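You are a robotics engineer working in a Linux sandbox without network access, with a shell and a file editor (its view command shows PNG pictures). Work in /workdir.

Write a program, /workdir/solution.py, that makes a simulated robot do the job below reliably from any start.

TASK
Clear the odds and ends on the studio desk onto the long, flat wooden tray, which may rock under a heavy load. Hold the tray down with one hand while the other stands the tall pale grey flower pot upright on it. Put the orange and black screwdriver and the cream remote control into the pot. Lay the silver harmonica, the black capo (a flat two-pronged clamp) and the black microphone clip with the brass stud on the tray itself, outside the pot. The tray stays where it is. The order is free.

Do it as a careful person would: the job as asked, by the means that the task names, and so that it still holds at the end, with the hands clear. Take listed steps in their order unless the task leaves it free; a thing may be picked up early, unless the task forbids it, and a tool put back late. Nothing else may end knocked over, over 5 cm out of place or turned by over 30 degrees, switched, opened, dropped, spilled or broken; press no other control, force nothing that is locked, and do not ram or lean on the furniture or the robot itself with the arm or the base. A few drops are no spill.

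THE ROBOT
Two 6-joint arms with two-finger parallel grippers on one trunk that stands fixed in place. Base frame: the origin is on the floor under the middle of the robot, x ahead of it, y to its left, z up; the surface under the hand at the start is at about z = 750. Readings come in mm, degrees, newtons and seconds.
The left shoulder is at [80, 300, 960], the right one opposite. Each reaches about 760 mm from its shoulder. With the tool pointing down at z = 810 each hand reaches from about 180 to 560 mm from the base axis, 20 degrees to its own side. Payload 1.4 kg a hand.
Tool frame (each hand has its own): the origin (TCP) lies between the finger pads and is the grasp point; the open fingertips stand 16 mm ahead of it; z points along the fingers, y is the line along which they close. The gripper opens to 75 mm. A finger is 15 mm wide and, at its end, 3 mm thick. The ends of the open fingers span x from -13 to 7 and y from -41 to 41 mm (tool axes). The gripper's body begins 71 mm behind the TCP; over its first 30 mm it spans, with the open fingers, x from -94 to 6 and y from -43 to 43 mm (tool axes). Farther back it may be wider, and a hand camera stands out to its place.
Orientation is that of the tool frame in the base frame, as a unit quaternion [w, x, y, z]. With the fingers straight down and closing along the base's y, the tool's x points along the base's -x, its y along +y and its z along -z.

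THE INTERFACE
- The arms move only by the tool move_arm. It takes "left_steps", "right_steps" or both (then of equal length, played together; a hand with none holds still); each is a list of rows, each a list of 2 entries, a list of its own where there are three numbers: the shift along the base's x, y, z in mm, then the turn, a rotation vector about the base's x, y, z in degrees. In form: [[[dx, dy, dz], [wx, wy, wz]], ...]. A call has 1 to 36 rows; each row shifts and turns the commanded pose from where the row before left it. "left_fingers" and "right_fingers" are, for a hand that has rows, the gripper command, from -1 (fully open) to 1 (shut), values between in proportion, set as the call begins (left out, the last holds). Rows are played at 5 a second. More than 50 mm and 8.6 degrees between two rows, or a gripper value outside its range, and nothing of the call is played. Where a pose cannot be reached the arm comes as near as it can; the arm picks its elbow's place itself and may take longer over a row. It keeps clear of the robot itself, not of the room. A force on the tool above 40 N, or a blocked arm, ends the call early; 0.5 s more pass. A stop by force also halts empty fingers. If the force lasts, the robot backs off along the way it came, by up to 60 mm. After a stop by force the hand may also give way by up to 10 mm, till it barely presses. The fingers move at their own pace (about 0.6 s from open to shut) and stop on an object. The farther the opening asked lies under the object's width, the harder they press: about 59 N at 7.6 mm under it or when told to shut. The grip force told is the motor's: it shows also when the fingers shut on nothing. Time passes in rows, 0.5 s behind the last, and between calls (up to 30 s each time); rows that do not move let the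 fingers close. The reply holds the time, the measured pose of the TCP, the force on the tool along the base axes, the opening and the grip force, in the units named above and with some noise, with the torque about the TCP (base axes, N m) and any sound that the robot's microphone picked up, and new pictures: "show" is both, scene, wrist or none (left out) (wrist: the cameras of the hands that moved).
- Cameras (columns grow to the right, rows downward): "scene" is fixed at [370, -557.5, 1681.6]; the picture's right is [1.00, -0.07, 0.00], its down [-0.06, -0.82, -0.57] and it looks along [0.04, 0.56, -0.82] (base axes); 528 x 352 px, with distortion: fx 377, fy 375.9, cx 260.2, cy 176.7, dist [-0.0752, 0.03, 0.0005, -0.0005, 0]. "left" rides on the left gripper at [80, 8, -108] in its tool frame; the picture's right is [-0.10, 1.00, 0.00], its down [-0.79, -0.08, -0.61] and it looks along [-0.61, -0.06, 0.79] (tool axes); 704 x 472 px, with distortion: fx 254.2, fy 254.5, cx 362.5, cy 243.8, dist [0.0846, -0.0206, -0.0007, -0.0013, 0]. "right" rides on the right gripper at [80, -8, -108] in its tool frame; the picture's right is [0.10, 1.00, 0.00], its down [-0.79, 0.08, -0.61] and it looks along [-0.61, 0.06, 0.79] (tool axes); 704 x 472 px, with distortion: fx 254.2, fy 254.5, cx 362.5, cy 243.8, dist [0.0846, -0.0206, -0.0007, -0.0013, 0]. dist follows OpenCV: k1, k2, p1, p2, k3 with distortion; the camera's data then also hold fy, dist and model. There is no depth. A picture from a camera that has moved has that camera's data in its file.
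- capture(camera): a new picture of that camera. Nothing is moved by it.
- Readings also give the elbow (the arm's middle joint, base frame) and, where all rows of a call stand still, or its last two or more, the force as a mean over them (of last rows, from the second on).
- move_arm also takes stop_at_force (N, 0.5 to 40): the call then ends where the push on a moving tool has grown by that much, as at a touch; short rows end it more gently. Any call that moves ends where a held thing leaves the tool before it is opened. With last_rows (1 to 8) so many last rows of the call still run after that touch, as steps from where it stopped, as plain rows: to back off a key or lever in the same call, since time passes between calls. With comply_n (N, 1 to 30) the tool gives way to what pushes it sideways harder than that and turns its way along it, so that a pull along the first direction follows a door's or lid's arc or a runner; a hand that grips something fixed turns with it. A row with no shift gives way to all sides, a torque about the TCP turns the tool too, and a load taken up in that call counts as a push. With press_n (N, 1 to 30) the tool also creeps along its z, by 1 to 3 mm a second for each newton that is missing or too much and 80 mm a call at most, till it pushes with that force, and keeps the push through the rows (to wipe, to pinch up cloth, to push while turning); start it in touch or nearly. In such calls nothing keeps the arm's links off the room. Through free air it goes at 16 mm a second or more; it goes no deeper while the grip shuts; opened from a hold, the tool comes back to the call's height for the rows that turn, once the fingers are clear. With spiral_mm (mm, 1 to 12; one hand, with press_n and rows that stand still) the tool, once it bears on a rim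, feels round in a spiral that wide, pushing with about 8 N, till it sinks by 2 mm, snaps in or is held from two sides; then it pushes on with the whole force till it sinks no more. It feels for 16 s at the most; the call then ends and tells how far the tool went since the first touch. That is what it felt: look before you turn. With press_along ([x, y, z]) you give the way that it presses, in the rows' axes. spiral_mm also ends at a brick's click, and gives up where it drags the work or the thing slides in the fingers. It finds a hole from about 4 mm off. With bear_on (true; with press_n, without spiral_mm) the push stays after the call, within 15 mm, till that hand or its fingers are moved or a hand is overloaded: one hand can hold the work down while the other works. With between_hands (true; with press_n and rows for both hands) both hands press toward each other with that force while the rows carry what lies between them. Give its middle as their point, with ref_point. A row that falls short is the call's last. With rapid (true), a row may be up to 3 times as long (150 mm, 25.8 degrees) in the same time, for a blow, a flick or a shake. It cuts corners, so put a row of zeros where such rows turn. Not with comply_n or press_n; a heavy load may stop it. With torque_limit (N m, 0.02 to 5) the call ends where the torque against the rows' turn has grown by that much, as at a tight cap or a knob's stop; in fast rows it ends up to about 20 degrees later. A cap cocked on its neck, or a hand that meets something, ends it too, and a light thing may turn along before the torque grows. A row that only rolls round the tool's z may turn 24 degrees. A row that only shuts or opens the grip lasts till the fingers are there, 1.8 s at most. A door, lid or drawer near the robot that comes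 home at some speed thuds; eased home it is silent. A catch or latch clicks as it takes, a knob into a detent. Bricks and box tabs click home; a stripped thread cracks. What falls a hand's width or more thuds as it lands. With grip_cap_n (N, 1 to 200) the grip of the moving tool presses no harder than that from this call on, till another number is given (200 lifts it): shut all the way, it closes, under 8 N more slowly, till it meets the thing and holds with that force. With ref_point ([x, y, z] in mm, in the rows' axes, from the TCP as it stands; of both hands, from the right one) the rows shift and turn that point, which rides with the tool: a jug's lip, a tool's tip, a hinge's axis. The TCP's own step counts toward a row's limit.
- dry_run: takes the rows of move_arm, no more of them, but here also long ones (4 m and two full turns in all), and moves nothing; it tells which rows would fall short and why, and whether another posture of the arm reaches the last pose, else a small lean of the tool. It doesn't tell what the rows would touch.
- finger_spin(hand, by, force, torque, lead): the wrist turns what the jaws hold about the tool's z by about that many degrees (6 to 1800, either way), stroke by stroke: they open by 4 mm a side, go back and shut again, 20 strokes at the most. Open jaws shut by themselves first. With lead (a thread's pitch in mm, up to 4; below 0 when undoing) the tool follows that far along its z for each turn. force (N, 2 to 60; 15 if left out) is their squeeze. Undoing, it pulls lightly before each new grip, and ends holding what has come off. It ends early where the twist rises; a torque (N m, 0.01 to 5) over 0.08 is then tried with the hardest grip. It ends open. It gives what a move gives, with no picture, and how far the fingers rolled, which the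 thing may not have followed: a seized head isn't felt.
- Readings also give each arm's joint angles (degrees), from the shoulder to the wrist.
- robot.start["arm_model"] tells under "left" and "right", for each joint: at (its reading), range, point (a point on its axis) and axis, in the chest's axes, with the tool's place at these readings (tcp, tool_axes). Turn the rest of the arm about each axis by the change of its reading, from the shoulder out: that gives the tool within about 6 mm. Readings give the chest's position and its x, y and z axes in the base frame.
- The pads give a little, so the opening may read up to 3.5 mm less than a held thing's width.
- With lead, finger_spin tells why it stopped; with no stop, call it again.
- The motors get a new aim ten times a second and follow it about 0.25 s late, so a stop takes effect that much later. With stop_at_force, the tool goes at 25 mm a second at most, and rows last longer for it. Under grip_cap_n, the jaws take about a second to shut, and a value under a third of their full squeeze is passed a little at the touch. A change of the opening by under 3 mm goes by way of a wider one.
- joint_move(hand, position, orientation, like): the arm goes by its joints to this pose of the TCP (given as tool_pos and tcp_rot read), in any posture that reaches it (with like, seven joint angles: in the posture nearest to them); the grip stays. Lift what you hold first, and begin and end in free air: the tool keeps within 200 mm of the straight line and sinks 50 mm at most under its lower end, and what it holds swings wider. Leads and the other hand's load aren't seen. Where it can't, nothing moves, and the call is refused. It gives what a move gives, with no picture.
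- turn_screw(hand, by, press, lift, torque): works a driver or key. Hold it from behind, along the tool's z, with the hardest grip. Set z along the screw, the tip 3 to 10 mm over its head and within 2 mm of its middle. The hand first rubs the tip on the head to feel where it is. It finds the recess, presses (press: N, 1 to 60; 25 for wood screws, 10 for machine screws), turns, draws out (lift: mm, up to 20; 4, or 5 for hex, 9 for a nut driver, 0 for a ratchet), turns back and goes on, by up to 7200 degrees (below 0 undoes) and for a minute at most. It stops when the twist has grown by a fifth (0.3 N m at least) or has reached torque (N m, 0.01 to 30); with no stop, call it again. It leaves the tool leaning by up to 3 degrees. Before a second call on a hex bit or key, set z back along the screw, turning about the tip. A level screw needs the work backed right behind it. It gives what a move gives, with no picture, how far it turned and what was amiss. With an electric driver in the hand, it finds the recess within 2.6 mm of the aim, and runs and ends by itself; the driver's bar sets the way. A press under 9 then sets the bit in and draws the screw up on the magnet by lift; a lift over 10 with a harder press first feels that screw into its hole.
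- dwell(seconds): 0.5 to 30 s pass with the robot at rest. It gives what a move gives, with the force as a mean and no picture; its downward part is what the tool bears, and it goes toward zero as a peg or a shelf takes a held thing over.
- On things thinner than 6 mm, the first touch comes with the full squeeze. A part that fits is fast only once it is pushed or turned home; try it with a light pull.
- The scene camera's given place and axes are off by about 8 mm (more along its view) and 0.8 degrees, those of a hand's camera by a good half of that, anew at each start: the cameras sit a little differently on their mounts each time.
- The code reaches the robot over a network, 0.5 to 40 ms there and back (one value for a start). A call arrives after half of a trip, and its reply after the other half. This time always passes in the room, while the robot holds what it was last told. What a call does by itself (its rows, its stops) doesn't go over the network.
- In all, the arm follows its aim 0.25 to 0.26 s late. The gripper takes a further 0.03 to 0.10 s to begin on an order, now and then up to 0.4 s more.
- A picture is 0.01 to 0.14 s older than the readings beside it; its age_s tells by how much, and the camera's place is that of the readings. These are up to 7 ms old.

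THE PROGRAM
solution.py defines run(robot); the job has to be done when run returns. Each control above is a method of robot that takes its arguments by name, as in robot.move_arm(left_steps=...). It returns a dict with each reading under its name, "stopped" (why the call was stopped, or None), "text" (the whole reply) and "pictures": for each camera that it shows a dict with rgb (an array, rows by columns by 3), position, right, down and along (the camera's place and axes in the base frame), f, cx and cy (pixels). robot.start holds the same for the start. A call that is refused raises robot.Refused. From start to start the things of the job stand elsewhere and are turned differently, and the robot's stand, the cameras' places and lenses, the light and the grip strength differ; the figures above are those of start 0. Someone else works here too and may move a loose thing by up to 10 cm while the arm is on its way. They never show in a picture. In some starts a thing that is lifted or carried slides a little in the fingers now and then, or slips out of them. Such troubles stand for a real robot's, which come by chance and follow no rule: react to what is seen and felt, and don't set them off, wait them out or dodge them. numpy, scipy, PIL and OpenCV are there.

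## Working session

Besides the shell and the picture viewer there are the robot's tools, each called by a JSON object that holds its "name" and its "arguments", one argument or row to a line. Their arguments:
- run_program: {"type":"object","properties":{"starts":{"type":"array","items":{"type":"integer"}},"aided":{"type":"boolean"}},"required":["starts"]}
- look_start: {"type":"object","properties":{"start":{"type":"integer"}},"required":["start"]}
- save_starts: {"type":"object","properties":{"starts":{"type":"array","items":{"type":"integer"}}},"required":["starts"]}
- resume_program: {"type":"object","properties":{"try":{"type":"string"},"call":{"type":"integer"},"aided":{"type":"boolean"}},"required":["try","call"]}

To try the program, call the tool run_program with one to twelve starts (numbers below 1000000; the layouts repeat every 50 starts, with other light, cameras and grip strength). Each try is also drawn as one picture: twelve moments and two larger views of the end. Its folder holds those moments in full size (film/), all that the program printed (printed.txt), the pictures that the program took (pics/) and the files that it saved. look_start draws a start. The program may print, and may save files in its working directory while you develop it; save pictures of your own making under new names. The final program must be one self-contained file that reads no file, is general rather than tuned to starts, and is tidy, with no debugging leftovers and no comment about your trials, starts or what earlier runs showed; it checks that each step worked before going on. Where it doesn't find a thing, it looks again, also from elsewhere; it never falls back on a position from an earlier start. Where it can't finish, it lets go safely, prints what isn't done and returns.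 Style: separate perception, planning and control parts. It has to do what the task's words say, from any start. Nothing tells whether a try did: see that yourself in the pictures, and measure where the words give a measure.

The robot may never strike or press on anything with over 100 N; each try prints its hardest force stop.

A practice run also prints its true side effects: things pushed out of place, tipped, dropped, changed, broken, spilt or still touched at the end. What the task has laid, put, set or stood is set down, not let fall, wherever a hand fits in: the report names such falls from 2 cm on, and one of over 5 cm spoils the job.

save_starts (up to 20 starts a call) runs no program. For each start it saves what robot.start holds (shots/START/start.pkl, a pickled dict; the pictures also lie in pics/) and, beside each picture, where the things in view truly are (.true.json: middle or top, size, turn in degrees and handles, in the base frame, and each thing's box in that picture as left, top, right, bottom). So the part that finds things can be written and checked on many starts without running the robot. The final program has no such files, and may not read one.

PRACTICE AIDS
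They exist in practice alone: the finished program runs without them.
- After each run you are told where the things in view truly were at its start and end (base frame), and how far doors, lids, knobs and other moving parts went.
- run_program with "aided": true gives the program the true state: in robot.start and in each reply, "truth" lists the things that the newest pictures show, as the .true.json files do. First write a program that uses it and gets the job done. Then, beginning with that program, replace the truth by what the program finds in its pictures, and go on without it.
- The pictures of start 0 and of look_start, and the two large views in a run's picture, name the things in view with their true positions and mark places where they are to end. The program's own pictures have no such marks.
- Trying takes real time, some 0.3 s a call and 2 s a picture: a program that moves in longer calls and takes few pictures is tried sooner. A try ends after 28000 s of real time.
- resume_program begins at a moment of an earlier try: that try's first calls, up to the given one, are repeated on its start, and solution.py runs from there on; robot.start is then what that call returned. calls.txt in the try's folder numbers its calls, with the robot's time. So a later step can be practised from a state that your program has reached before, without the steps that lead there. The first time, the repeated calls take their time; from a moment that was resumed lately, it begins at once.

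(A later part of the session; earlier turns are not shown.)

{"name": "run_program", "arguments": {
  "starts": [62,63,64,65],
  "aided": true
}}

```text
start 62: the program ran to its end; ended at 316 s after 130 calls; force stops 0; side effects: sill pot tipped; sill pot was dropped, not set down; picture: runs/033_start62/film.png
truly, at the start (base frame, mm): capo middle [624.0, -48.0, 756.0], turned -90.0 degrees; keyboard tray middle [500.0, -10.0, 757.0], turned -90.0 degrees; flower pot middle [670.0, -170.0, 843.0], turned -90.0 degrees; cross screwdriver middle [630.0, 100.0, 765.0], turned -90.0 degrees; remote control middle [434.0, -413.0, 755.0], turned 25.0 degrees; harmonica middle [435.0, 269.0, 760.0], turned -90.0 degrees; microphone clip middle [568.0, 263.0, 765.0], turned 179.0 degrees; fifth c mini keyboard key middle [481.0, 320.0, 767.0], turned to -0.0 degrees (shut 0.0, open 3.0); fourth b mini keyboard key middle [479.0, 338.0, 767.0], turned to -0.0 degrees (shut 0.0, open 3.0); fourth a mini keyboard key middle [476.0, 357.0, 767.0], turned to -0.0 degrees (shut 0.0, open 3.0); fourth a sharp mini keyboard key middle [498.0, 347.0, 773.0], turned to -0.0 degrees (shut 0.0, open 3.0); fourth g mini keyboard key middle [476.0, 375.0, 767.0], turned to -0.0 degrees (shut 0.0, open 3.0); stop key middle [521.0, -323.0, 779.0], slid to -0.0 (shut 0.0, open 3.0); fourth g sharp mini keyboard key middle [499.0, 365.0, 773.0], turned to -0.0 degrees (shut 0.0, open 3.0); play key middle [521.0, -351.0, 779.0], slid to -0.0 (shut 0.0, open 3.0); fourth f mini keyboard key middle [481.0, 394.0, 767.0], turned to -0.0 degrees (shut 0.0, open 3.0)
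truly, at the end (base frame, mm): capo middle [584.0, -50.0, 762.0], turned -88.0 degrees; keyboard tray middle [500.0, -10.0, 757.0], turned -90.0 degrees; flower pot middle [-285.0, -314.0, 71.0], turned -91.0 degrees; cross screwdriver middle [630.0, 100.0, 765.0], turned -90.0 degrees; remote control middle [434.0, -413.0, 755.0], turned 25.0 degrees; harmonica middle [509.0, 170.0, 768.0], turned -1.0 degrees; microphone clip middle [496.0, 103.0, 773.0], turned 176.0 degrees; fifth c mini keyboard key middle [481.0, 320.0, 767.0], turned to -0.0 degrees (shut 0.0, open 3.0); fourth b mini keyboard key middle [479.0, 338.0, 767.0], turned to -0.0 degrees (shut 0.0, open 3.0); fourth a mini keyboard key middle [476.0, 357.0, 767.0], turned to -0.0 degrees (shut 0.0, open 3.0); fourth g mini keyboard key middle [476.0, 375.0, 767.0], turned to -0.0 degrees (shut 0.0, open 3.0); fourth a sharp mini keyboard key middle [498.0, 347.0, 773.0], turned to -0.0 degrees (shut 0.0, open 3.0); fourth f mini keyboard key middle [481.0, 394.0, 767.0], turned to -0.0 degrees (shut 0.0, open 3.0); fourth g sharp mini keyboard key middle [499.0, 365.0, 773.0], turned to -0.0 degrees (shut 0.0, open 3.0); sixth g piano key middle [356.0, -315.0, 668.0], turned to -0.0 degrees (shut 0.0, open 4.0); sixth f piano key middle [364.0, -290.0, 669.0], turned to -0.0 degrees (shut 0.0, open 4.0)
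truly, parts that move: fifth c mini keyboard key turns from 0 (shut) to 3 (open) degrees: -0 at the start, -0 to -0 on the way, -0 at the end; fourth b mini keyboard key turns from 0 (shut) to 3 (open) degrees: -0 at the start, -0 to -0 on the way, -0 at the end; fourth a mini keyboard key turns from 0 (shut) to 3 (open) degrees: -0 at the start, -0 to -0 on the way, -0 at the end; fourth a sharp mini keyboard key turns from 0 (shut) to 3 (open) degrees: -0 at the start, -0 to -0 on the way, -0 at the end; fourth g mini keyboard key turns from 0 (shut) to 3 (open) degrees: -0 at the start, -0 to -0 on the way, -0 at the end; stop key slides from 0 (shut) to 3 (open) mm: -0 at the start, -0 to -0 on the way, -0 at the end; fourth g sharp mini keyboard key turns from 0 (shut) to 3 (open) degrees: -0 at the start, -0 to -0 on the way, -0 at the end; play key slides from 0 (shut) to 3 (open) mm: -0 at the start, -0 to -0 on the way, -0 at the end
Trouble: a move was stopped in row 7 (left hand): the held thing left the tool.
Trouble: the capo slipped out of the fingers.
Trouble: a move was stopped in row 1 (right hand): the held thing left the tool.
Trouble: no hand can take the capo from where it seems to be.
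Trouble: no hand can take the capo from where it seems to be.
Trouble: no hand can take the capo from where it seems to be.
Trouble: the flower pot slipped out of the fingers.
Trouble: the flower pot is nowhere to be seen.
Not done: capo, flower pot, remote control, screwdriver.

start 63: the program ran to its end; ended at 373 s after 157 calls; force stops 0; side effects: none; picture: runs/033_start63/film.png
truly, at the start (base frame, mm): capo middle [574.0, -98.0, 756.0], turned -90.0 degrees; keyboard tray middle [450.0, -60.0, 757.0], turned -90.0 degrees; flower pot middle [620.0, -220.0, 843.0], turned -90.0 degrees; cross screwdriver middle [574.0, 98.0, 765.0], turned -88.0 degrees; remote control middle [373.0, -428.0, 755.0], turned 1.0 degrees; harmonica middle [402.0, 204.0, 760.0], turned 161.0 degrees; microphone clip middle [500.0, 202.0, 765.0], turned -90.0 degrees; fourth a mini keyboard key middle [426.0, 307.0, 767.0], turned to -0.0 degrees (shut 0.0, open 3.0); fourth b mini keyboard key middle [429.0, 288.0, 767.0], turned to -0.0 degrees (shut 0.0, open 3.0); fourth a sharp mini keyboard key middle [448.0, 297.0, 773.0], turned to -0.0 degrees (shut 0.0, open 3.0); fourth g mini keyboard key middle [426.0, 325.0, 767.0], turned to -0.0 degrees (shut 0.0, open 3.0); fourth g sharp mini keyboard key middle [449.0, 315.0, 773.0], turned to -0.0 degrees (shut 0.0, open 3.0); fifth c mini keyboard key middle [431.0, 270.0, 767.0], turned to -0.0 degrees (shut 0.0, open 3.0); fourth f sharp mini keyboard key middle [450.0, 333.0, 773.0], turned to -0.0 degrees (shut 0.0, open 3.0); fourth f mini keyboard key middle [431.0, 344.0, 767.0], turned to -0.0 degrees (shut 0.0, open 3.0); fourth e mini keyboard key middle [431.0, 359.0, 767.0],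 turned to -0.0 degrees (shut 0.0, open 3.0)
truly, at the end (base frame, mm): capo middle [449.0, -221.0, 764.0], turned -91.0 degrees; keyboard tray middle [451.0, -60.0, 757.0], turned -90.0 degrees; flower pot middle [468.0, -100.0, 851.0], turned -82.0 degrees; cross screwdriver middle [495.0, -109.0, 864.0], turned 160.0 degrees; harmonica middle [464.0, 120.0, 768.0], turned 175.0 degrees; microphone clip middle [452.0, 52.0, 773.0], turned -90.0 degrees; fourth a mini keyboard key middle [426.0, 307.0, 767.0], turned to -0.0 degrees (shut 0.0, open 3.0); fourth b mini keyboard key middle [429.0, 288.0, 767.0], turned to -0.0 degrees (shut 0.0, open 3.0); fifth c mini keyboard key middle [431.0, 270.0, 767.0], turned to -0.0 degrees (shut 0.0, open 3.0); fourth g mini keyboard key middle [426.0, 325.0, 767.0], turned to -0.0 degrees (shut 0.0, open 3.0); fourth a sharp mini keyboard key middle [448.0, 297.0, 773.0], turned to -0.0 degrees (shut 0.0, open 3.0); fourth f mini keyboard key middle [431.0, 344.0, 767.0], turned to -0.0 degrees (shut 0.0, open 3.0); fourth g sharp mini keyboard key middle [449.0, 315.0, 773.0], turned to -0.0 degrees (shut 0.0, open 3.0); fourth f sharp mini keyboard key middle [450.0, 333.0, 773.0], turned to -0.0 degrees (shut 0.0, open 3.0); fourth e mini keyboard key middle [431.0, 359.0, 767.0], turned to -0.0 degrees (shut 0.0, open 3.0); fourth d mini keyboard key middle [428.0, 379.0, 767.0], turned to -0.0 degrees (shut 0.0, open 3.0)
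truly, parts that move: fourth a mini keyboard key turns from 0 (shut) to 3 (open) degrees: -0 at the start, -0 to -0 on the way, -0 at the end; fourth b mini keyboard key turns from 0 (shut) to 3 (open) degrees: -0 at the start, -0 to -0 on the way, -0 at the end; fourth a sharp mini keyboard key turns from 0 (shut) to 3 (open) degrees: -0 at the start, -0 to -0 on the way, -0 at the end; fourth g mini keyboard key turns from 0 (shut) to 3 (open) degrees: -0 at the start, -0 to -0 on the way, -0 at the end; fourth g sharp mini keyboard key turns from 0 (shut) to 3 (open) degrees: -0 at the start, -0 to -0 on the way, -0 at the end; fifth c mini keyboard key turns from 0 (shut) to 3 (open) degrees: -0 at the start, -0 to -0 on the way, -0 at the end; fourth f sharp mini keyboard key turns from 0 (shut) to 3 (open) degrees: -0 at the start, -0 to -0 on the way, -0 at the end; fourth f mini keyboard key turns from 0 (shut) to 3 (open) degrees: -0 at the start, -0 to -0 on the way, -0 at the end
Everything is on the tray.

start 64: the program ran to its end; ended at 382 s after 161 calls; force stops 0; side effects: none; picture: runs/033_start64/film.png
truly, at the start (base frame, mm): capo middle [574.0, -98.0, 756.0], turned -90.0 degrees; keyboard tray middle [450.0, -60.0, 757.0], turned -90.0 degrees; flower pot middle [620.0, -220.0, 843.0], turned -90.0 degrees; cross screwdriver middle [580.0, 50.0, 765.0], turned -90.0 degrees; remote control middle [380.0, -366.0, 755.0], turned 27.0 degrees; harmonica middle [385.0, 219.0, 760.0], turned -90.0 degrees; microphone clip middle [500.0, 202.0, 765.0], turned -90.0 degrees; fourth a mini keyboard key middle [426.0, 307.0, 767.0], turned to -0.0 degrees (shut 0.0, open 3.0); fourth b mini keyboard key middle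 [429.0, 288.0, 767.0], turned to -0.0 degrees (shut 0.0, open 3.0); fourth a sharp mini keyboard key middle [448.0, 297.0, 773.0], turned to -0.0 degrees (shut 0.0, open 3.0); fourth g mini keyboard key middle [426.0, 325.0, 767.0], turned to -0.0 degrees (shut 0.0, open 3.0); fourth g sharp mini keyboard key middle [449.0, 315.0, 773.0], turned to -0.0 degrees (shut 0.0, open 3.0); fifth c mini keyboard key middle [431.0, 270.0, 767.0], turned to -0.0 degrees (shut 0.0, open 3.0); fourth f sharp mini keyboard key middle [450.0, 333.0, 773.0], turned to -0.0 degrees (shut 0.0, open 3.0); fourth f mini keyboard key middle [431.0, 344.0, 767.0], turned to -0.0 degrees (shut 0.0, open 3.0); fourth e mini keyboard key middle [431.0, 359.0, 767.0], turned to -0.0 degrees (shut 0.0, open 3.0)
truly, at the end (base frame, mm): capo middle [450.0, -221.0, 764.0], turned -92.0 degrees; keyboard tray middle [451.0, -60.0, 757.0], turned -90.0 degrees; flower pot middle [465.0, -99.0, 851.0], turned -82.0 degrees; cross screwdriver middle [464.0, -117.0, 864.0], turned 176.0 degrees; harmonica middle [459.0, 120.0, 768.0], turned -1.0 degrees; microphone clip middle [450.0, 60.0, 773.0], turned -90.0 degrees; fourth a mini keyboard key middle [427.0, 307.0, 767.0], turned to -0.0 degrees (shut 0.0, open 3.0); fourth b mini keyboard key middle [430.0, 287.0, 767.0], turned to -0.0 degrees (shut 0.0, open 3.0); fourth g mini keyboard key middle [427.0, 325.0, 767.0], turned to -0.0 degrees (shut 0.0, open 3.0); fifth c mini keyboard key middle [432.0, 270.0, 767.0], turned to -0.0 degrees (shut 0.0, open 3.0); fourth f mini keyboard key middle [431.0, 343.0, 767.0], turned to -0.0 degrees (shut 0.0, open 3.0); fourth a sharp mini keyboard key middle [449.0, 297.0, 773.0], turned to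 -0.0 degrees (shut 0.0, open 3.0); fourth g sharp mini keyboard key middle [450.0, 315.0, 773.0], turned to -0.0 degrees (shut 0.0, open 3.0); fourth e mini keyboard key middle [432.0, 359.0, 767.0], turned to -0.0 degrees (shut 0.0, open 3.0); fourth f sharp mini keyboard key middle [450.0, 333.0, 773.0], turned to -0.0 degrees (shut 0.0, open 3.0); fourth d mini keyboard key middle [429.0, 379.0, 767.0], turned to -0.0 degrees (shut 0.0, open 3.0)
truly, parts that move: fourth a mini keyboard key turns from 0 (shut) to 3 (open) degrees: -0 at the start, -0 to -0 on the way, -0 at the end; fourth b mini keyboard key turns from 0 (shut) to 3 (open) degrees: -0 at the start, -0 to -0 on the way, -0 at the end; fourth a sharp mini keyboard key turns from 0 (shut) to 3 (open) degrees: -0 at the start, -0 to -0 on the way, -0 at the end; fourth g mini keyboard key turns from 0 (shut) to 3 (open) degrees: -0 at the start, -0 to -0 on the way, -0 at the end; fourth g sharp mini keyboard key turns from 0 (shut) to 3 (open) degrees: -0 at the start, -0 to -0 on the way, -0 at the end; fifth c mini keyboard key turns from 0 (shut) to 3 (open) degrees: -0 at the start, -0 to -0 on the way, -0 at the end; fourth f sharp mini keyboard key turns from 0 (shut) to 3 (open) degrees: -0 at the start, -0 to -0 on the way, -0 at the end; fourth f mini keyboard key turns from 0 (shut) to 3 (open) degrees: -0 at the start, -0 to -0 on the way, -0 at the end
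Everything is on the tray.

start 65: the program ran to its end; ended at 461 s after 196 calls; force stops 0; side effects: none; picture: runs/033_start65/film.png
truly, at the start (base frame, mm): capo middle [574.0, -48.0, 756.0], turned -90.0 degrees; keyboard tray middle [450.0, -10.0, 757.0], turned -90.0 degrees; flower pot middle [620.0, -170.0, 843.0], turned -90.0 degrees; cross screwdriver middle [580.0, 100.0, 765.0], turned -90.0 degrees; remote control middle [384.0, -356.0, 755.0], turned -177.0 degrees; harmonica middle [385.0, 269.0, 760.0], turned -90.0 degrees; microphone clip middle [511.0, 256.0, 765.0], turned 99.0 degrees; fifth c mini keyboard key middle [431.0, 320.0, 767.0], turned to -0.0 degrees (shut 0.0, open 3.0); fourth b mini keyboard key middle [429.0, 338.0, 767.0], turned to -0.0 degrees (shut 0.0, open 3.0); stop key middle [471.0, -323.0, 779.0], slid to -0.0 (shut 0.0, open 3.0); fourth a sharp mini keyboard key middle [448.0, 347.0, 773.0], turned to -0.0 degrees (shut 0.0, open 3.0); fourth a mini keyboard key middle [426.0, 357.0, 767.0], turned to -0.0 degrees (shut 0.0, open 3.0); play key middle [471.0, -351.0, 779.0], slid to -0.0 (shut 0.0, open 3.0); fourth g sharp mini keyboard key middle [449.0, 365.0, 773.0], turned to -0.0 degrees (shut 0.0, open 3.0); fourth g mini keyboard key middle [426.0, 375.0, 767.0], turned to -0.0 degrees (shut 0.0, open 3.0); record key middle [471.0, -379.0, 779.0], slid to -0.0 (shut 0.0, open 3.0)
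truly, at the end (base frame, mm): capo middle [451.0, -172.0, 764.0], turned -88.0 degrees; keyboard tray middle [450.0, -10.0, 757.0], turned -90.0 degrees; flower pot middle [462.0, -52.0, 851.0], turned -81.0 degrees; cross screwdriver middle [461.0, -51.0, 862.0], turned -179.0 degrees; harmonica middle [460.0, 169.0, 768.0], turned 0.0 degrees; microphone clip middle [447.0, 102.0, 773.0], turned 100.0 degrees; fifth c mini keyboard key middle [431.0, 320.0, 767.0], turned to -0.0 degrees (shut 0.0, open 3.0); fourth b mini keyboard key middle [429.0, 338.0, 767.0], turned to -0.0 degrees (shut 0.0, open 3.0); fourth a mini keyboard key middle [426.0, 357.0, 767.0], turned to -0.0 degrees (shut 0.0, open 3.0); fourth g mini keyboard key middle [426.0, 375.0, 767.0], turned to -0.0 degrees (shut 0.0, open 3.0); fourth a sharp mini keyboard key middle [448.0, 347.0, 773.0], turned to -0.0 degrees (shut 0.0, open 3.0); fourth g sharp mini keyboard key middle [449.0, 365.0, 773.0], turned to -0.0 degrees (shut 0.0, open 3.0); stop key middle [471.0, -323.0, 779.0], slid to -0.0 (shut 0.0, open 3.0); fourth f mini keyboard key middle [431.0, 394.0, 767.0], turned to -0.0 degrees (shut 0.0, open 3.0); fourth f sharp mini keyboard key middle [450.0, 383.0, 773.0], turned to -0.0 degrees (shut 0.0, open 3.0); play key middle [471.0, -351.0, 779.0], slid to -0.0 (shut 0.0, open 3.0)
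truly, parts that move: fifth c mini keyboard key turns from 0 (shut) to 3 (open) degrees: -0 at the start, -0 to -0 on the way, -0 at the end; fourth b mini keyboard key turns from 0 (shut) to 3 (open) degrees: -0 at the start, -0 to -0 on the way, -0 at the end; stop key slides from 0 (shut) to 3 (open) mm: -0 at the start, -0 to -0 on the way, -0 at the end; fourth a sharp mini keyboard key turns from 0 (shut) to 3 (open) degrees: -0 at the start, -0 to -0 on the way, -0 at the end; fourth a mini keyboard key turns from 0 (shut) to 3 (open) degrees: -0 at the start, -0 to -0 on the way, -0 at the end; play key slides from 0 (shut) to 3 (open) mm: -0 at the start, -0 to -0 on the way, -0 at the end; fourth g sharp mini keyboard key turns from 0 (shut) to 3 (open) degrees: -0 at the start, -0 to -0 on the way, -0 at the end; fourth g mini keyboard key turns from 0 (shut) to 3 (open) degrees: -0 at the start, -0 to -0 on the way, -0 at the end
Trouble: a move was stopped in row 8 (right hand): the held thing left the tool.
Trouble: the capo slipped out of the fingers.
Trouble: a move was stopped in row 1 (right hand): the held thing left the tool.
Everything is on the tray.
```

```bash
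cd /workdir && sh s.sh 033_start62; sh s.sh 033_start65; grep -vE "^ +err|fits" runs/033_start62/notes.txt | cut -c1-210 | sed -n '/PLAN capo/,$p' | head -150
```

```text
== 033_start62
 flow:.76 scre:.65 remo:.86 harm:.71(4,1) capo:.69 micr:.68 <pot place 30 14> <pot place 10 14> <pot place 60 13>
 harm c3.6 l0/48 z[-.0 -.17 -.98] ->[-180 11 8.] harm:.93 harm:.93 harm:.83(4,0)
 micr c4.7 l0/70 z[.0 .17 -.98] ->[-110 -1 8.] micr:.78 micr:.77 <#37 stopped in row 7 (left hand): the held thing left the tool; the comman> <TROUBLE a move was stopped in row 7 (left hand): the held thing left the tool> <search microphone clip> micr:.70t9
 micr c4.5 l0/70 z[.09 -.01 -1.0] ->[-110 -1 8.] micr:.91t9 micr:.91t9 PK[-2,2,6]t9 PK[-3,2,8]t12 micr:.84
 capo c11.8 r0/75 z[.64 .0 -.77] ->[170 11 8.] capo:.82 capo:.84 <TROUBLE the capo slipped out of the fingers> <#75 stopped in row 1 (right hand): the held thing left the tool; the comma> <TROUBLE a move was stopped in row 1 (right hand): the held thing left the tool> <search capo> capo:.61t14
 PLAN capo none <TROUBLE no hand can take the capo from where it seems to be> <search capo> capo:.59t14
 PLAN capo none <TROUBLE no hand can take the capo from where it seems to be> <search capo> capo:.61t14
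 PLAN capo none <TROUBLE no hand can take the capo from where it seems to be> <pot place 30 39> <pot place 10 39> <pot place 60 38> <pot place 85 39> <pot place 110 39> <pot place 135 18> <pot place -20 50> <pot place -50 50>
 flow c1.9 r7/40 z[.45 .46 -.76] ->[135 26 8.] flow:.79 flow:.76 <TROUBLE the flower pot slipped out of the fingers> <#118 heard=click, click, click, thud> <search flower pot> flow:.27(810,78)t86 flow:.24(710,89)t86 scre:.69 remo:.81 harm:.74 capo:.56t14 micr:.74 <TROUBLE the flower pot is nowhere to be seen>
== 033_start65
 flow:.76 scre:.73 remo:.81 harm:.73 capo:.73 micr:.76 <pot place 30 8>
 harm c3.7 l0/48 z[.0 .0 -1.0] ->[-180 11 8.] harm:.95 harm:.94 harm:.94
 micr c4.9 l0/70 z[.0 .0 -1.0] ->[-110 -1 8.] micr:.95 micr:.93 micr:.97
 capo c8.6 r0/75 z[.64 .0 -.77] ->[160 -1 8.] capo:.76 capo:.80(4,-1) <#58 stopped in row 8 (right hand): the held thing left the tool; the comma> <TROUBLE a move was stopped in row 8 (right hand): the held thing left the tool> <search capo> capo:.65t11
 capo c5.7 r1/62 z[.09 .0 -1.0] ->[160 -1 8.] capo:.87t11 capo:.85t11 <TROUBLE the capo slipped out of the fingers> <#75 stopped in row 1 (right hand): the held thing left the tool; the comma> <TROUBLE a move was stopped in row 1 (right hand): the held thing left the tool> <search capo> capo:.76
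 capo c5.7 r1/62 z[.09 .0 -1.0] ->[160 -1 8.] capo:.88 capo:.87 capo:.87 <pot place 30 8>
 flow c.9 r8/40 z[.23 .45 -.86] ->[30 26 8.] flow:.78 flow:.79 flow:.77
 remo c6.2 r0/54 z[.02 -.34 -.94] ->[41 28 88.] remo:.01 remo:.01 <inpot 0.0000 0.0822>
 scre c1.0 l0/54 z[.08 -.18 -.98] ->[40 43 122.] scre:.92 scre:.92 <#178 touch> <#179 touch> <#180 touch> PK[-9,0,-4]t-5 <inpot 0.0347 0.1114> flow:.80 harm:.98 micr:.95 capo:.90
PLAN capo c11.8 right grip0 op75 [598.8 -51.3 766. ] z [0.64, 0.0, -0.77] -> [170.  11.   8.] [ 500.9 -206.3  774. ] [0.17, 0.62, -0.77]
  #65 t162 l n17  [281.7 289.9 961.6] F [3.5, -1.6, 1.0] w 63.6 0.2  
  #66 t163 l n5 {'fingers': -1.0} [281.2 289.6 962.2] F [3.09, -0.29, 1.11] w 75.0 0.0  
  #67 t169 r n22  [568.3 -49.7 822.5] F [-7.2, -5.0, 1.23] w 75.0 0.1 pic 
  #68 t170 l n1  [281.  289.7 962.1] F [2.54, -0.03, 0.81] w 75.0 0.1 pic 
   follow flower pot 187 q0.03/0.11
   seen capo [623.2 -52.5 750. ] -91 q0.82 off [-0.3 -0.1  0. ] -1 tilt 0 @ 68
  #69 t173 r n3  [577.2 -48.6 806.1] F [-5.69, -4.24, 1.37] w 75.0 0.1 pic 
   seen capo [625.5 -51.  750. ] -90 q0.84 off [1.9 1.4 0. ] 1 tilt 0 @ 69
  #70 t174 r n3  [585.  -50.9 790.3] F [-6.1, -2.9, 1.1] w 75.0 0.0  
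  #71 t175 r n4  [593.7 -50.1 777.2] F [-4.9, -2.0, 2.0] w 75.0 0.0  
  #72 t177 r n4  [603.2 -48.9 768.3] F [-7.0, -3.3, 2.3] w 75.0 0.0  
  #73 t178 r n5 {'fingers': 1.0} [604.7 -47.6 768.8] F [-5.49, -3.02, 2.07] w 67.3 57.7  
  #74 t181 r n8  [569.8 -50.2 803. ] F [4.6, 2.3, -1.5] w 0.0 40.7  
TROUBLE the capo slipped out of the fingers
  #75 t182 r n4  [569.6 -50.4 804.5] F [0.1, -1.0, -0.4] w 0.0 39.8  stopped in row 1 (right hand): the held thing left the tool; the commanded pose is now the measured one
TROUBLE a move was stopped in row 1 (right hand): the held thing left the tool
  #76 t184 r n7  [566.3 -53.3 846.6] F [0.5, -0.8, -2.4] w 0.0 40.4  
  #77 t188 r n21  [ 283.3 -288.7  965.4] F [4.1, 2.2, 0.9] w 0.0 40.6  
  #78 t190 r n5 {'fingers': -1.0} [ 282.4 -288.5  965.8] F [0.7, 0.4, 0.17] w 74.8 0.0  
  #79 t192 l n1  [280.7 289.7 962. ] F [-0.37, 0.07, -0.01] w 75.0 0.0 pic 
  #80 t193 r n1  [ 282.4 -288.5  965.8] F [0.54, 0.38, -0.01] w 74.8 0.1 pic 
search capo
  #81 t198 l n22  [562.3 -14.  902.3] F [-11.5, 5.7, -1.7] w 75.0 0.1  
  #82 t200 l n1  [562.3 -14.1 902.5] F [-7.08, 3.75, -1.13] w 75.0 0.1 pic 
   seen capo [584.4 -55.6 750. ] -89 q0.61 off [ 0.9 -1.6  0. ] 0 tilt 14 @ 82
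PLAN capo none
TROUBLE no hand can take the capo from where it seems to be
  #83 t206 l n23  [281.2 290.3 959.6] F [5.1, -0.8, 2.1] w 75.0 0.1  
  #84 t207 l n1  [280.7 290.  959.2] F [3.03, -0.97, 0.89] w 75.0 0.1 pic 
  #85 t208 r n1  [ 282.3 -288.5  965.7] F [0.26, 0.08, -0.3] w 74.8 0.0 pic 
search capo
  #86 t213 r n20  [549.3 -54.2 905.8] F [-3.5, -2.0, -1.3] w 74.8 0.0  
  #87 t214 r n1  [549.3 -54.1 905.9] F [-6.47, -3.55, -1.34] w 74.8 0.1 pic 
   seen capo [582.8 -55.2 750. ] -86 q0.59 off [-0.7 -1.2  0. ] 3 tilt 14 @ 87
PLAN capo none
TROUBLE no hand can take the capo from where it seems to be
  #88 t220 r n20  [ 279.4 -290.6  958.6] F [4.0, 1.3, 2.1] w 74.8 0.0  
  #89 t221 l n1  [280.2 290.2 959. ] F [2.3, -0.29, 0.63] w 75.0 0.0 pic 
  #90 t222 r n1  [ 279.1 -290.8  958.6] F [2.25, 0.94, 0.15] w 74.8 0.0 pic 
search capo
  #91 t227 r n19  [549.1 -96.9 901.5] F [-3.1, -1.4, 1.0] w 74.8 0.0  
  #92 t229 r n1  [549.8 -96.8 901.6] F [-4.81, -1.96, -0.15] w 74.8 0.1 pic 
   seen capo [583.2 -51.3 750. ] -89 q0.61 off [-0.3  2.6  0. ] 0 tilt 14 @ 92
PLAN capo none
TROUBLE no hand can take the capo from where it seems to be
  #93 t234 r n19  [ 279.8 -289.2  961.1] F [4.9, 1.3, 1.9] w 74.8 0.1  
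  #94 t235 l n1  [279.7 290.4 959.3] F [2.05, -0.7, 0.39] w 75.0 0.1 pic 
  #95 t236 r n1  [ 279.6 -289.3  961. ] F [3.18, 1.32, 0.82] w 74.8 0.0 pic 
   pot place 30 39
   pot place 10 39
   pot place 60 38
   pot place 85 39
   pot place 110 39
   pot place 135 18
   pot place -20 50
   pot place -50 50
PLAN flower pot c1.9 right grip7 op40 [ 611.6 -135.6  919.8] z [0.45, 0.46, -0.76] -> [135.  26.   8.] [ 457.6 -130.7  925. ] [0.27, 0.59, -0.76]
  #96 t244 r n5 {'fingers': -0.07} [ 279.1 -289.4  961. ] F [2.07, 0.37, 0.47] w 40.2 0.1  
  #97 t249 r n20  [ 609.  -135.4  974.9] F [-9.62, -2.61, -2.93] w 40.2 0.1 pic 
  #98 t250 l n1  [279.5 290.5 959.2] F [1.64, -0.54, 0.07] w 75.0 0.1 pic 
   seen flower pot [ 671.1 -175.   750. ] 0 q0.79 off [ 2.9 -0.1  0. ] -89 tilt 0 @ 98
  #99 t254 l n5 {'fingers': 0.57} [279.5 291.4 959.3] F [1.62, -0.13, -0.18] w 16.4 0.0  
  #100 t258 l n19  [491.2  30.8 832.1] F [3.4, -2.8, 1.2] w 16.4 0.1  
  #101 t260 l n6  [490.4  32.5 787. ] F [3.1, -2.8, 1.0] w 16.4 0.1  
  #102 t261 l n4  [489.5  30.6 778.4] F [0.2, 0.2, 4.0] w 16.3 0.1  
  #103 t262 l n2  [489.5  30.5 778.1] F [-2.9, 3.6, 5.8] w 16.3 0.1  
  #104 t264 l n3 {'press_n': 6.0, 's_along': [0.0, 0.0, -1.0], 'bear_on': 1.0} [489.6  30.6 778. ] F [-0.97, 0.55, 6.73] w 16.3 0.0 pic  left_still pressing with=6
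  #105 t265 r n3  [ 611.  -133.1  953.4] F [3.84, 1.13, 1.52] w 40.2 0.1 pic  left_still pressing with=6
   seen flower pot [ 670.4 -174.6  750.5] 0 q0.76 off [2.1 0.2 0.5] -89 tilt 0 @ 105
  #106 t267 r n2  [ 613.8 -135.   944.5] F [13.3, 3.9, 2.6] w 40.2 0.1   left_still pressing with=6
  #107 t268 r n4  [ 611.3 -133.2  926.7] F [7.8, 2.2, 1.6] w 40.2 0.1   left_still pressing with=6
  #108 t269 r n3  [ 614.3 -135.9  920. ] F [5.2, 1.9, 2.0] w 40.2 0.1   left_still pressing with=6
  #109 t271 r n5 {'fingers': 1.0} [ 614.5 -136.   916.6] F [4.06, 1.39, 0.62] w 9.0 57.2   left_still pressing with=6
  #110 t272 r n5  [ 615.4 -136.6  919.3] F [-0.5, -0.1, -7.7] w 9.0 56.9   left_still pressing with=6
  #111 t274 r n7  [ 614.8 -134.3  965.8] F [-2.5, -1.1, -4.3] w 16.8 8.0   left_still pressing with=6
TROUBLE the flower pot slipped out of the fingers
  #112 t276 r n5  [ 614.7 -131.3 1000.4] F [-1.0, 0.4, -5.5] w 7.8 56.7   left_still pressing with=6
  #113 t278 l n7  [487.5  32.4 809.3] F [-1.4, 0.6, -2.4] w 16.2 0.1  
  #114 t279 l n3  [492.5  29.9 836. ] F [-2.5, 2.0, -1.0] w 16.2 0.0  
  #115 t283 l n19  [279.9 289.7 963.1] F [0.1, -0.2, 0.7] w 16.2 0.1  
  #116 t285 l n5 {'fingers': -1.0} [279.2 290.4 963.1] F [1.02, -0.75, 0.46] w 75.0 0.0  
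  #117 t290 r n20  [ 301.1 -279.9 1003.1] F [4.0, -0.2, -5.2] w 6.8 57.5  
  #118 t292 r n5 {'fingers': -1.0} [ 297.9 -288.4 1008.3] F [1.21, 0.47, -1.99] w 75.0 0.0   heard=click, click, click, thud
search flower pot
  #119 t293 r n3  [ 281.6 -290.6  963.2] F [-0.9, 1.8, 3.2] w 75.0 0.1  
  #120 t294 l n1  [279.  290.4 963. ] F [1.42, -0.6, 0.27] w 75.0 0.1 pic 
  #121 t295 r n1  [ 281.6 -290.6  963.2] F [-0.23, 0.7, 1.48] w 75.0 0.1 pic 
   seen flower pot [ 521.9 -231.   753.5] 0 q0.27 off [810.1  77.8 765.5] -88 tilt 86 @ 121
  #122 t297 l n1  [278.9 290.5 963. ] F [1.29, -0.59, 0.26] w 75.0 0.0 pic 
  #123 t298 r n1  [ 281.5 -290.7  963.1] F [-0.36, 0.78, 1.49] w 75.0 0.0 pic 
  #124 t300 l n3  [370.4 290.1 973. ] F [-4.51, -0.45, -2.23] w 75.0 0.0 pic 
  #124 t300 r n3  [ 369.  -290.4  974.2] F [-5.65, 0.29, -2.68] w 75.0 0.0 pic 
  #125 t302 l n8  [440.6 300.  985.3] F [-6.65, -0.71, -2.88] w 75.0 0.1 pic 
  #125 t302 r n5  [ 389.5 -129.5  983.9] F [-4.26, -2.5, -2.04] w 75.0 0.1 pic 
  #126 t305 l n8  [529.  269.3 988.7] F [-7.18, 0.76, -2.6] w 75.0 0.0 pic 
  #126 t305 r n8  [ 472.5 -139.6  991.1] F [-7.09, -2.1, -3.16] w 75.0 0.0 pic 
  #127 t308 l n4  [519.5 127.5 991.5] F [-5.63, 2.12, -2.44] w 75.0 0.1 pic 
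  #127 t308 r n11  [ 518.4 -131.2  990.8] F [-2.79, -1.15, -0.94] w 75.0 0.0 pic 
  #128 t311 l n11  [472.5 142.6 989.1] F [6.6, -2.27, 1.98] w 75.0 0.0 pic 
  #128 t311 r n5  [ 531.  -270.4  991.7] F [-5.86, -0.22, -2.3] w 75.0 0.1 pic 
  #129 t314 l n8  [387.6 129.9 985.3] F [4.25, -2.0, 0.85] w 75.0 0.0 pic 
  #129 t314 r n8  [ 440.3 -299.2  981.9] F [5.95, 0.67, 1.89] w 75.0 0.1 pic 
  #130 t316 l n6  [281.6 290.5 963. ] F [1.43, -0.22, 0.23] w 75.0 0.0 pic 
  #130 t316 r n8  [ 279.1 -288.4  961.9] F [2.8, 0.35, 1.15] w 75.0 0.1 pic 
   seen flower pot [ 421.5 -220.   754.2] 0 q0.24 off [709.7  88.8 766.2] -88 tilt 86 @ 130
   seen screwdriver [629.2  97.1 750. ] -93 q0.69 off [-1.9  1.6  0. ] -2 tilt 0 @ 130
   seen remote control [ 429.2 -416.5  750. ] -65 q0.81 off [-0.5 -1.1  0. ] 0 tilt 0 @ 130
   seen harmonica [511.6 168.4 758. ] -2 q0.74 off [0.8 1.6 0. ] -1 tilt 0 @ 130
   seen capo [584.5 -54.5 750. ] -90 q0.56 off [ 1.  -0.5  0. ] -1 tilt 14 @ 130
   seen microphone clip [497.9 100.8 758. ] 176 q0.74 off [0.7 0.8 0. ] 1 tilt 0 @ 130
TROUBLE the flower pot is nowhere to be seen
NoneType: None
 cpu 91
```

View /workdir/runs/033_start62/film.png

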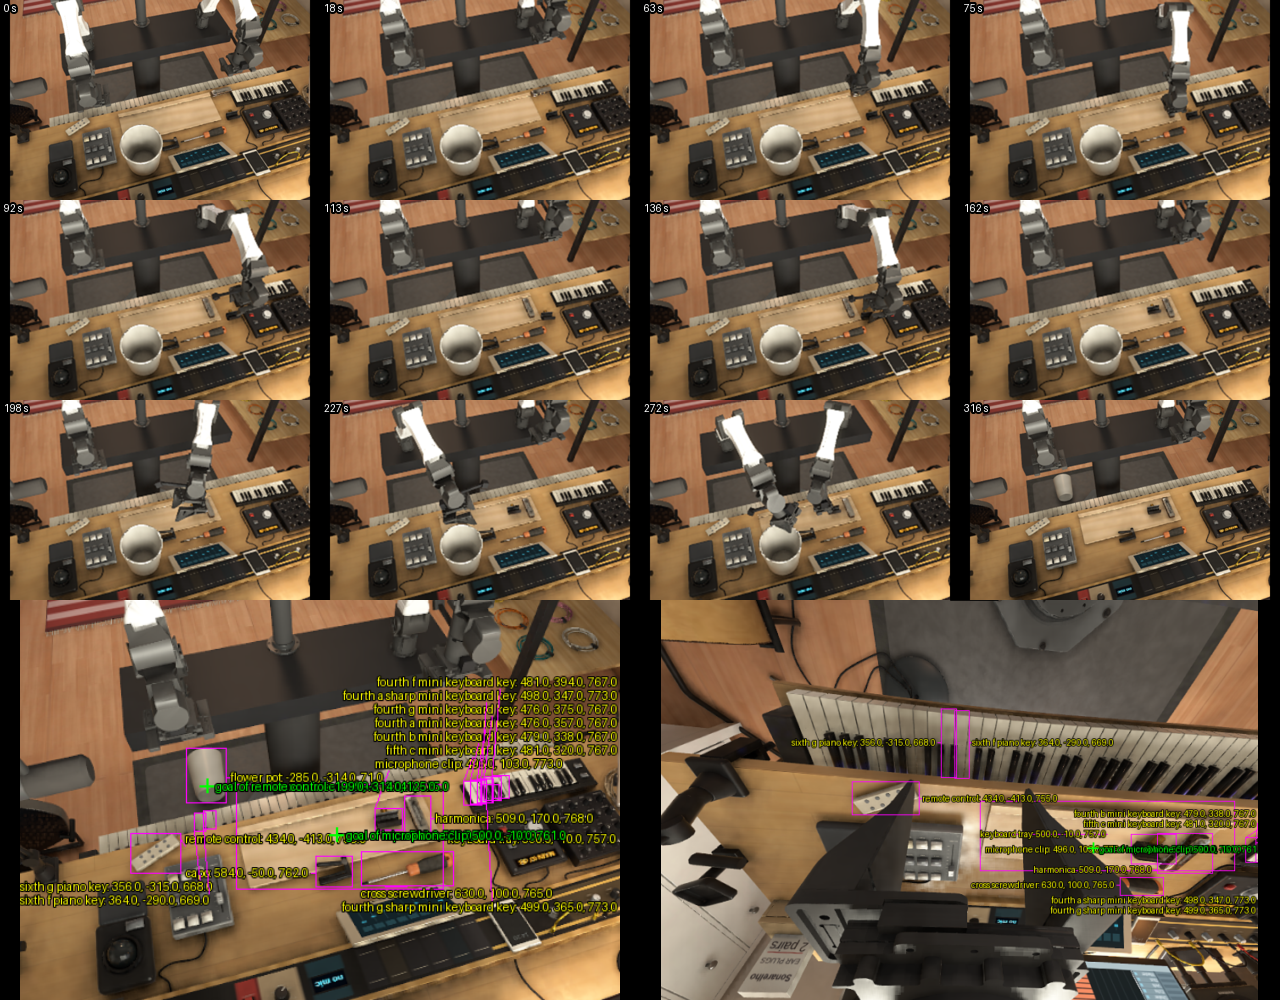

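```bash
cd /workdir && for f in runs/*/notes.txt; do grep -v "^ *err" $f | grep -B1 -A1 -E "TROUBLE.*(left the tool|slipped)" | grep -E "^ +#" | sed -E 's/ +/ /g; s/\[[^]]*\] F \[[^]]*\]//; s/stopped in row/STOP/; s/\(.*hand\).*one//' | tr '\n' '|' | awk -v f=$(basename $(dirname $f)) '{print f, $0}'; done | cut -c1-260; cat src/a_shapes.py; cat dev/mc.py
```

```text
014_start10  #31 t94 l n7  w 0.2 40.8 STOP 7 | #32 t96 l n5  w 0.2 40.9 |
014_start9  #137 t334 l n26  w 0.0 39.6 STOP 8 | #138 t336 l n5  w 0.0 40.0 |
015_start7  #16 t67 l n7  w 6.3 0.1 | #17 t68 l n4  w 0.0 39.2 STOP 3 | #18 t74 l n24  w 0.0 39.0 |
019_start15  #85 t195 r n22  w 0.2 40.8 STOP 15  left_still pressing with=6| #86 t196 r n5  w 0.2 41.4 left_still pressing with=6|
019_start17  #147 t364 l n7  w 0.0 38.7 STOP 7 | #148 t365 l n4  w 0.0 38.5 |
019_start18  #109 t254 r n7  w 0.0 44.6 STOP 7 | #110 t255 r n4  w 0.0 44.3 |
022_start27  #129 t298 r n7  w 0.0 38.5 STOP 7 | #130 t300 r n4  w 0.0 37.5 |
022_start28  #84 t193 r n22  w 0.1 41.7 STOP 16  left_still pressing with=6| #85 t195 r n5  w 0.1 42.4 left_still pressing with=6|
023_start35  #136 t323 l n39  w 0.0 43.8 STOP 10 | #137 t324 l n5  w 0.0 44.0 |
024_start52  #17 t65 l n7  w 28.0 0.4 | #18 t66 l n4  w 0.0 35.2 STOP 4 | #19 t69 l n8  w 0.0 34.8 |
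026_start54  #84 t201 r n22  w 0.1 42.0 STOP 10  left_still pressing with=6| #85 t203 r n5  w 0.1 41.4 left_still pressing with=6| #163 t381 l n39  w 0.2 38.3 STOP 13 | #164 t383 l n5  w 0.2 38.5 |
027_start71  #113 t266 r n24  w 0.0 45.7 STOP 8 | #114 t268 r n4  w 0.0 45.7 | #131 t305 r n35  w 0.2 40.0 STOP 8 | #132 t307 r n4  w 0.2 40.1 | #149 t350 r n34  w 0.0 45.4 STOP 28  heard=thud| #150 t352 r n5  w 0.0 45.5 |
032_start37  #18 t69 l n9  w 8.4 0.1 | #19 t70 l n4  w 0.0 36.6 STOP 3 | #20 t73 l n14  w 0.0 37.3 |
032_start89  #18 t69 l n16  w 0.1 41.0 STOP 8 | #19 t70 l n4  w 0.1 41.2 |
033_start62  #37 t107 l n11  w 0.0 34.8 STOP 7 | #38 t109 l n5  w 0.0 35.3 | #74 t181 r n8  w 0.0 40.7 | #75 t182 r n4  w 0.0 39.8 STOP 1 | #76 t184 r n7  w 0.0 40.4 | #111 t274 r n7  w 16.8 8.0 left_still pressing with=6| #112 t276 r n5  w 7.8 56.7 left_still
033_start65  #58 t147 r n9  w 0.0 40.7 STOP 8 | #59 t148 r n4  w 0.0 40.4 | #74 t183 r n7  w 0.1 40.8 | #75 t183 r n4  w 0.1 41.0 STOP 1 | #76 t188 r n19  w 0.1 40.2 |


# =============================================================================
# The things: convex coloured parts in a frame on the surface that they lie on
# =============================================================================

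def block(xs, ys, zs):
    return lattice(xs, ys, zs)


def ring(radius, z, count=48):
    angles = np.arange(count) * 2 * np.pi / count
    return np.c_[radius * np.cos(angles), radius * np.sin(angles), np.full(count, z)]


def rod(a, b, radius, end_radius=None):
    tip_over = Rotation.align_vectors([np.subtract(b, a)], [UP])[0]
    return np.vstack([tip_over.apply(ring(radius, 0, 12)) + a, tip_over.apply(ring(end_radius or radius, 0, 12)) + b])


def trough(x, radius, half_length):
    """The slats of a round trough that lies along y, open at the top."""
    rim = [(x + r * np.sin(a), radius - r * np.cos(a)) for a in np.radians(np.linspace(-135, 135, 10))
           for r in (radius + 0.7, radius - 2.5)]
    return [np.array([(u, y, z) for u, z in rim[i:i + 4] for y in (-half_length, half_length)])
            for i in range(0, len(rim) - 2, 2)]


@dataclass(eq=False)
class Grip:
    """A place where a thing can be pinched."""
    at: tuple               # the point between the pads
    across: float           # direction in which the fingers close
    width: float
    openings: tuple         # the most forgiving one first
    bite: tuple             # how far the fingertips must, and should, reach past that point
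    most_roll: int = 0      # how far the line between the fingertips may slope
    cost: float = 0.0
    lean: float = 0.0       # how far the pinched faces lean in the direction in which the fingers close


@dataclass(eq=False)
class Shape:
    name: str
    parts: list             # colour and corner points of each
    grips: list = field(default_factory=list)

    def __post_init__(self):
        self.points = np.vstack([points for _, points in self.parts])
        self.height = self.points[:, 2].max()
        self.radius = np.hypot(*self.points[:, :2].T).max()
        self.outline = self.points[ConvexHull(self.points[:, :2]).vertices] * [1, 1, 0]
        self.faces = [np.unique(ConvexHull(points).equations.round(4), axis=0) for _, points in self.parts]


TRAY_BED, TRAY_STRIP = 8.0, 14.0
BED_LOW, BED_HIGH = np.array([-220, -53]), np.array([220, 75])
TRAY = Shape("tray", [("tray", block([-220, 220], [-75, 75], [0, TRAY_BED])),
                      ("tray", block([-220, 220], [-75, -53], [0, TRAY_STRIP]))])

POT_HEIGHT, POT_WALL, POT_FLOOR = 185.0, 6.0, 9.0
POT_LEVELS, POT_RADII = [0, 25, 100, POT_HEIGHT], [52, 62, 67, 73]
POT = Shape("flower pot", [("pale", np.vstack([ring(r, z, 20) for r, z in zip(POT_RADII, POT_LEVELS)]))],
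            [Grip(turn(bearing * UP) @ (68.5, 0, POT_HEIGHT - 24), bearing, 7, (40,), (10, 10), lean=4)
             for bearing in range(0, 360, 20)])
# The space over the pot that the screwdriver's handle may stand in.
POT_CROWN = Shape("crown", [("orange", np.vstack([ring(75, POT_HEIGHT, 12), ring(90, POT_HEIGHT + 55, 12)]))])

SCREWDRIVER = Shape("screwdriver",
                    [("silver", rod((0, 0, 15), (50, 0, 14.5), 3)),
                     ("silver", rod((50, 0, 14.5), (100, 0, 14), 3)),
                     ("orange", np.vstack([rod((-103, 0, 16), (-98, 0, 16), 8, 15),
                                           rod((-98, 0, 16), (-88, 0, 16), 15, 16.5)])),
                     ("orange", rod((-24, 0, 15), (-1, 0, 15), 14.5)),
                     ("black", np.vstack([rod((-88, 0, 16), (-55, 0, 16), 16.5),
                                          rod((-55, 0, 16), (-25, 0, 15), 16.5, 13.5)]))],
                    [Grip((-68, 0, 16), 90, 32, (54, 46, 40), (5, 12), 25),
                     Grip((-42, 0, 15.5), 90, 30, (50, 39), (5, 12), 25),
                     Grip((-14, 0, 15), 90, 28, (48, 37), (5, 12), 25)])

REMOTE = Shape("remote control", [("cream", block([-55, 0, 55], [-17, 17], [1, 10]))],
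               [Grip((x, 0, 5.5), 90, 33.5, (54, 48, 43), (4, 5.5)) for x in (-40, 40, 0)])

HARMONICA = Shape("harmonica", [("silver", np.vstack([block([-51, 0, 51], [-14, 14], [6, 15]),
                                                      block([-49, 49], [-11, 11], [1, 20])]))],
                  [Grip((x, 0, 10.5), 90, 27, (48, 42, 37), (3, 8), 10, abs(x) / 15) for x in (0, -15, 15, -30, 30)])

CLIP = Shape("microphone clip",
             [("brass", rod((10, 0, 11.5), (26, 0, 11.5), 7))] + [("black", slat) for slat in trough(-8.5, 17, 27.5)],
             [Grip((0, 0, 15), 0, 51, (70, 63), (3, 9), 15),
              Grip((6, 0, 15), 90, 55, (73, 66), (3, 10), 15, 1.0),
              Grip((-23, 0, 15), 90, 55, (73, 66), (3, 10), 15, 2.5),
              Grip((-8.5, -19, 17), 0, 34, (52, 45), (5, 10), 20, 2.0),
              Grip((-8.5, 19, 17), 0, 34, (52, 45), (5, 10), 20, 2.0)])

CAPO = Shape("capo",
             [("black", block([-34.8, -25], [-22.5, 26], [3, 10])),
              ("black", block([-25, 36.3], [10, 26], [2, 11])),
              ("black", flat_pose(-30, -7, 0, -14).apply(block([0, 62], [-4, 4], [3, 10]))),
              ("silver", rod((-30, -7, 11), (-30, -7, 12), 6.5))],
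             [Grip((-2, -18, 6), 0, 65.5, (75,), (4, 6), 5, 0.5),
              Grip((-3, 4, 6), 90, 44, (62, 56), (3, 6), 5),
              Grip((14, 18, 6), 90, 16, (30,), (3, 6), 10, 1.0),
              Grip((8, -16.5, 6), 76, 8, (24,), (0.5, 6), 20, 3.0)])

FOR_TRAY, FOR_POT = (HARMONICA, CLIP, CAPO), (REMOTE, SCREWDRIVER)
"""displace each thing at random and see whether there is a plan"""
from lib import *
import re
sol.note=lambda *a:None
RES=[]
sol.planned=lambda w,sh,plan:RES.append(plan)
N={s.name[:4]:s for s in TN}
def light(run):
    f=f'/workdir/dev/light/{run}.pkl'
    if not os.path.exists(f):
        import sv
        R,sc,_=sv.survey(run);os.makedirs('/workdir/dev/light',exist_ok=True);n=len(R.L)-1
        pp=lambda P:(P.p,P.R)
        start={k:v for k,v in R.L[0].items() if k!='pictures'}
        first={s.name:pp(sc.poses[s]) for s in sc.poses};end={s.name:pp(R.true(n,s)) for s in TN}
        pickle.dump(dict(start=start,err={h:sc.calibration.arms[h].errors for h in HANDS},tray=pp(sc.tray),edge=pp(sc.front_edge),gear=sc.gear_distances(),first=first,end=end),open(f,'wb'))
    D=pickle.load(open(f,'rb'));sc=Scene.__new__(Scene);sc.calibration=Calibration(D['start'])
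    for h in HANDS: sc.calibration.arms[h].errors=D['err'][h]
    sc.tray=Pose(*D['tray']);sc.front_edge=Pose(*D['edge']);sc.grid=Grid(*WORK_AREA,2);sc.gear=D['gear'];sc.lost=set();sc.in_pot=set();sc.sightings=[]
    return sc,{s:Pose(*D['first'][s.name]) for s in ORDER},{s:Pose(*D['end'][s.name]) for s in ORDER}
def dense(sh): return polyline(list(sh.outline)+[sh.outline[0]],5)
def cases(runs,sh,count,seed=0):
    for run in runs:
        rng=np.random.default_rng(seed+int(run.split('start')[1]))
        sc,first,end=light(run);k=ORDER.index(sh)
        base={s:(end[s] if i<k else first[s]) for i,s in enumerate(ORDER) if not (i<k and s in FOR_POT)};base[POT]=Pose(base[POT].p);got=0
        for _ in range(3000):
            P=first[sh].shifted(turn(rng.uniform(0,360)*UP)@[rng.uniform(20,100),0,0]);pts=P.apply(dense(sh)*(.88 if sh is POT else 1))
            if sc.grid.lookup(sc.gear[0],pts).min()<2 or (abs(sc.tray.local(pts)[:,:2])-BED_HIGH).max(1).min()<4 or sc.front_edge.local(pts)[:,0].min()<0: continue
            if any(distance_to(o,Q,pts+7*UP).min()<5 or np.hypot(*(Q.p-P.p)[:2])<(75 if POT in (o,sh) else 25) for o,Q in base.items() if o is not sh): continue
            sc.poses={**base,sh:P};yield run,sc,P,np.r_[end[POT].p[:2],758]
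            got+=1
            if got==count: break
ALL=[os.path.basename(d) for d in sorted(glob.glob('/workdir/runs/01[3-6]*')+glob.glob('/workdir/runs/018*1[34]')+glob.glob('/workdir/runs/019*')+glob.glob('/workdir/runs/020*')) if os.path.exists(d+'/log.pkl') and '014_start10' not in d]
if __name__=='__main__':
  pl=Planner(None)
  for a in sys.argv[2:]:
    sh=N[a];C=[];bad=[];t=time.time()
    for run,sc,P,place in cases(ALL,sh,int(sys.argv[1])):
        pl.scene=sc;pl.best_transfer(sh,place,[]);c=RES[-1][0] if RES[-1] else 999;C.append(c)
        if c>25: bad.append(f'{run[9:]}:{c:.0f}@{P.p[0]-sc.tray.p[0]:.0f},{P.p[1]-sc.tray.p[1]:.0f}')
    print(sh.name,np.histogram(C,[0,12,25,100,900,1e4])[0],f'{time.time()-t:.0f}s',' '.join(bad[:24]),flush=True)
```

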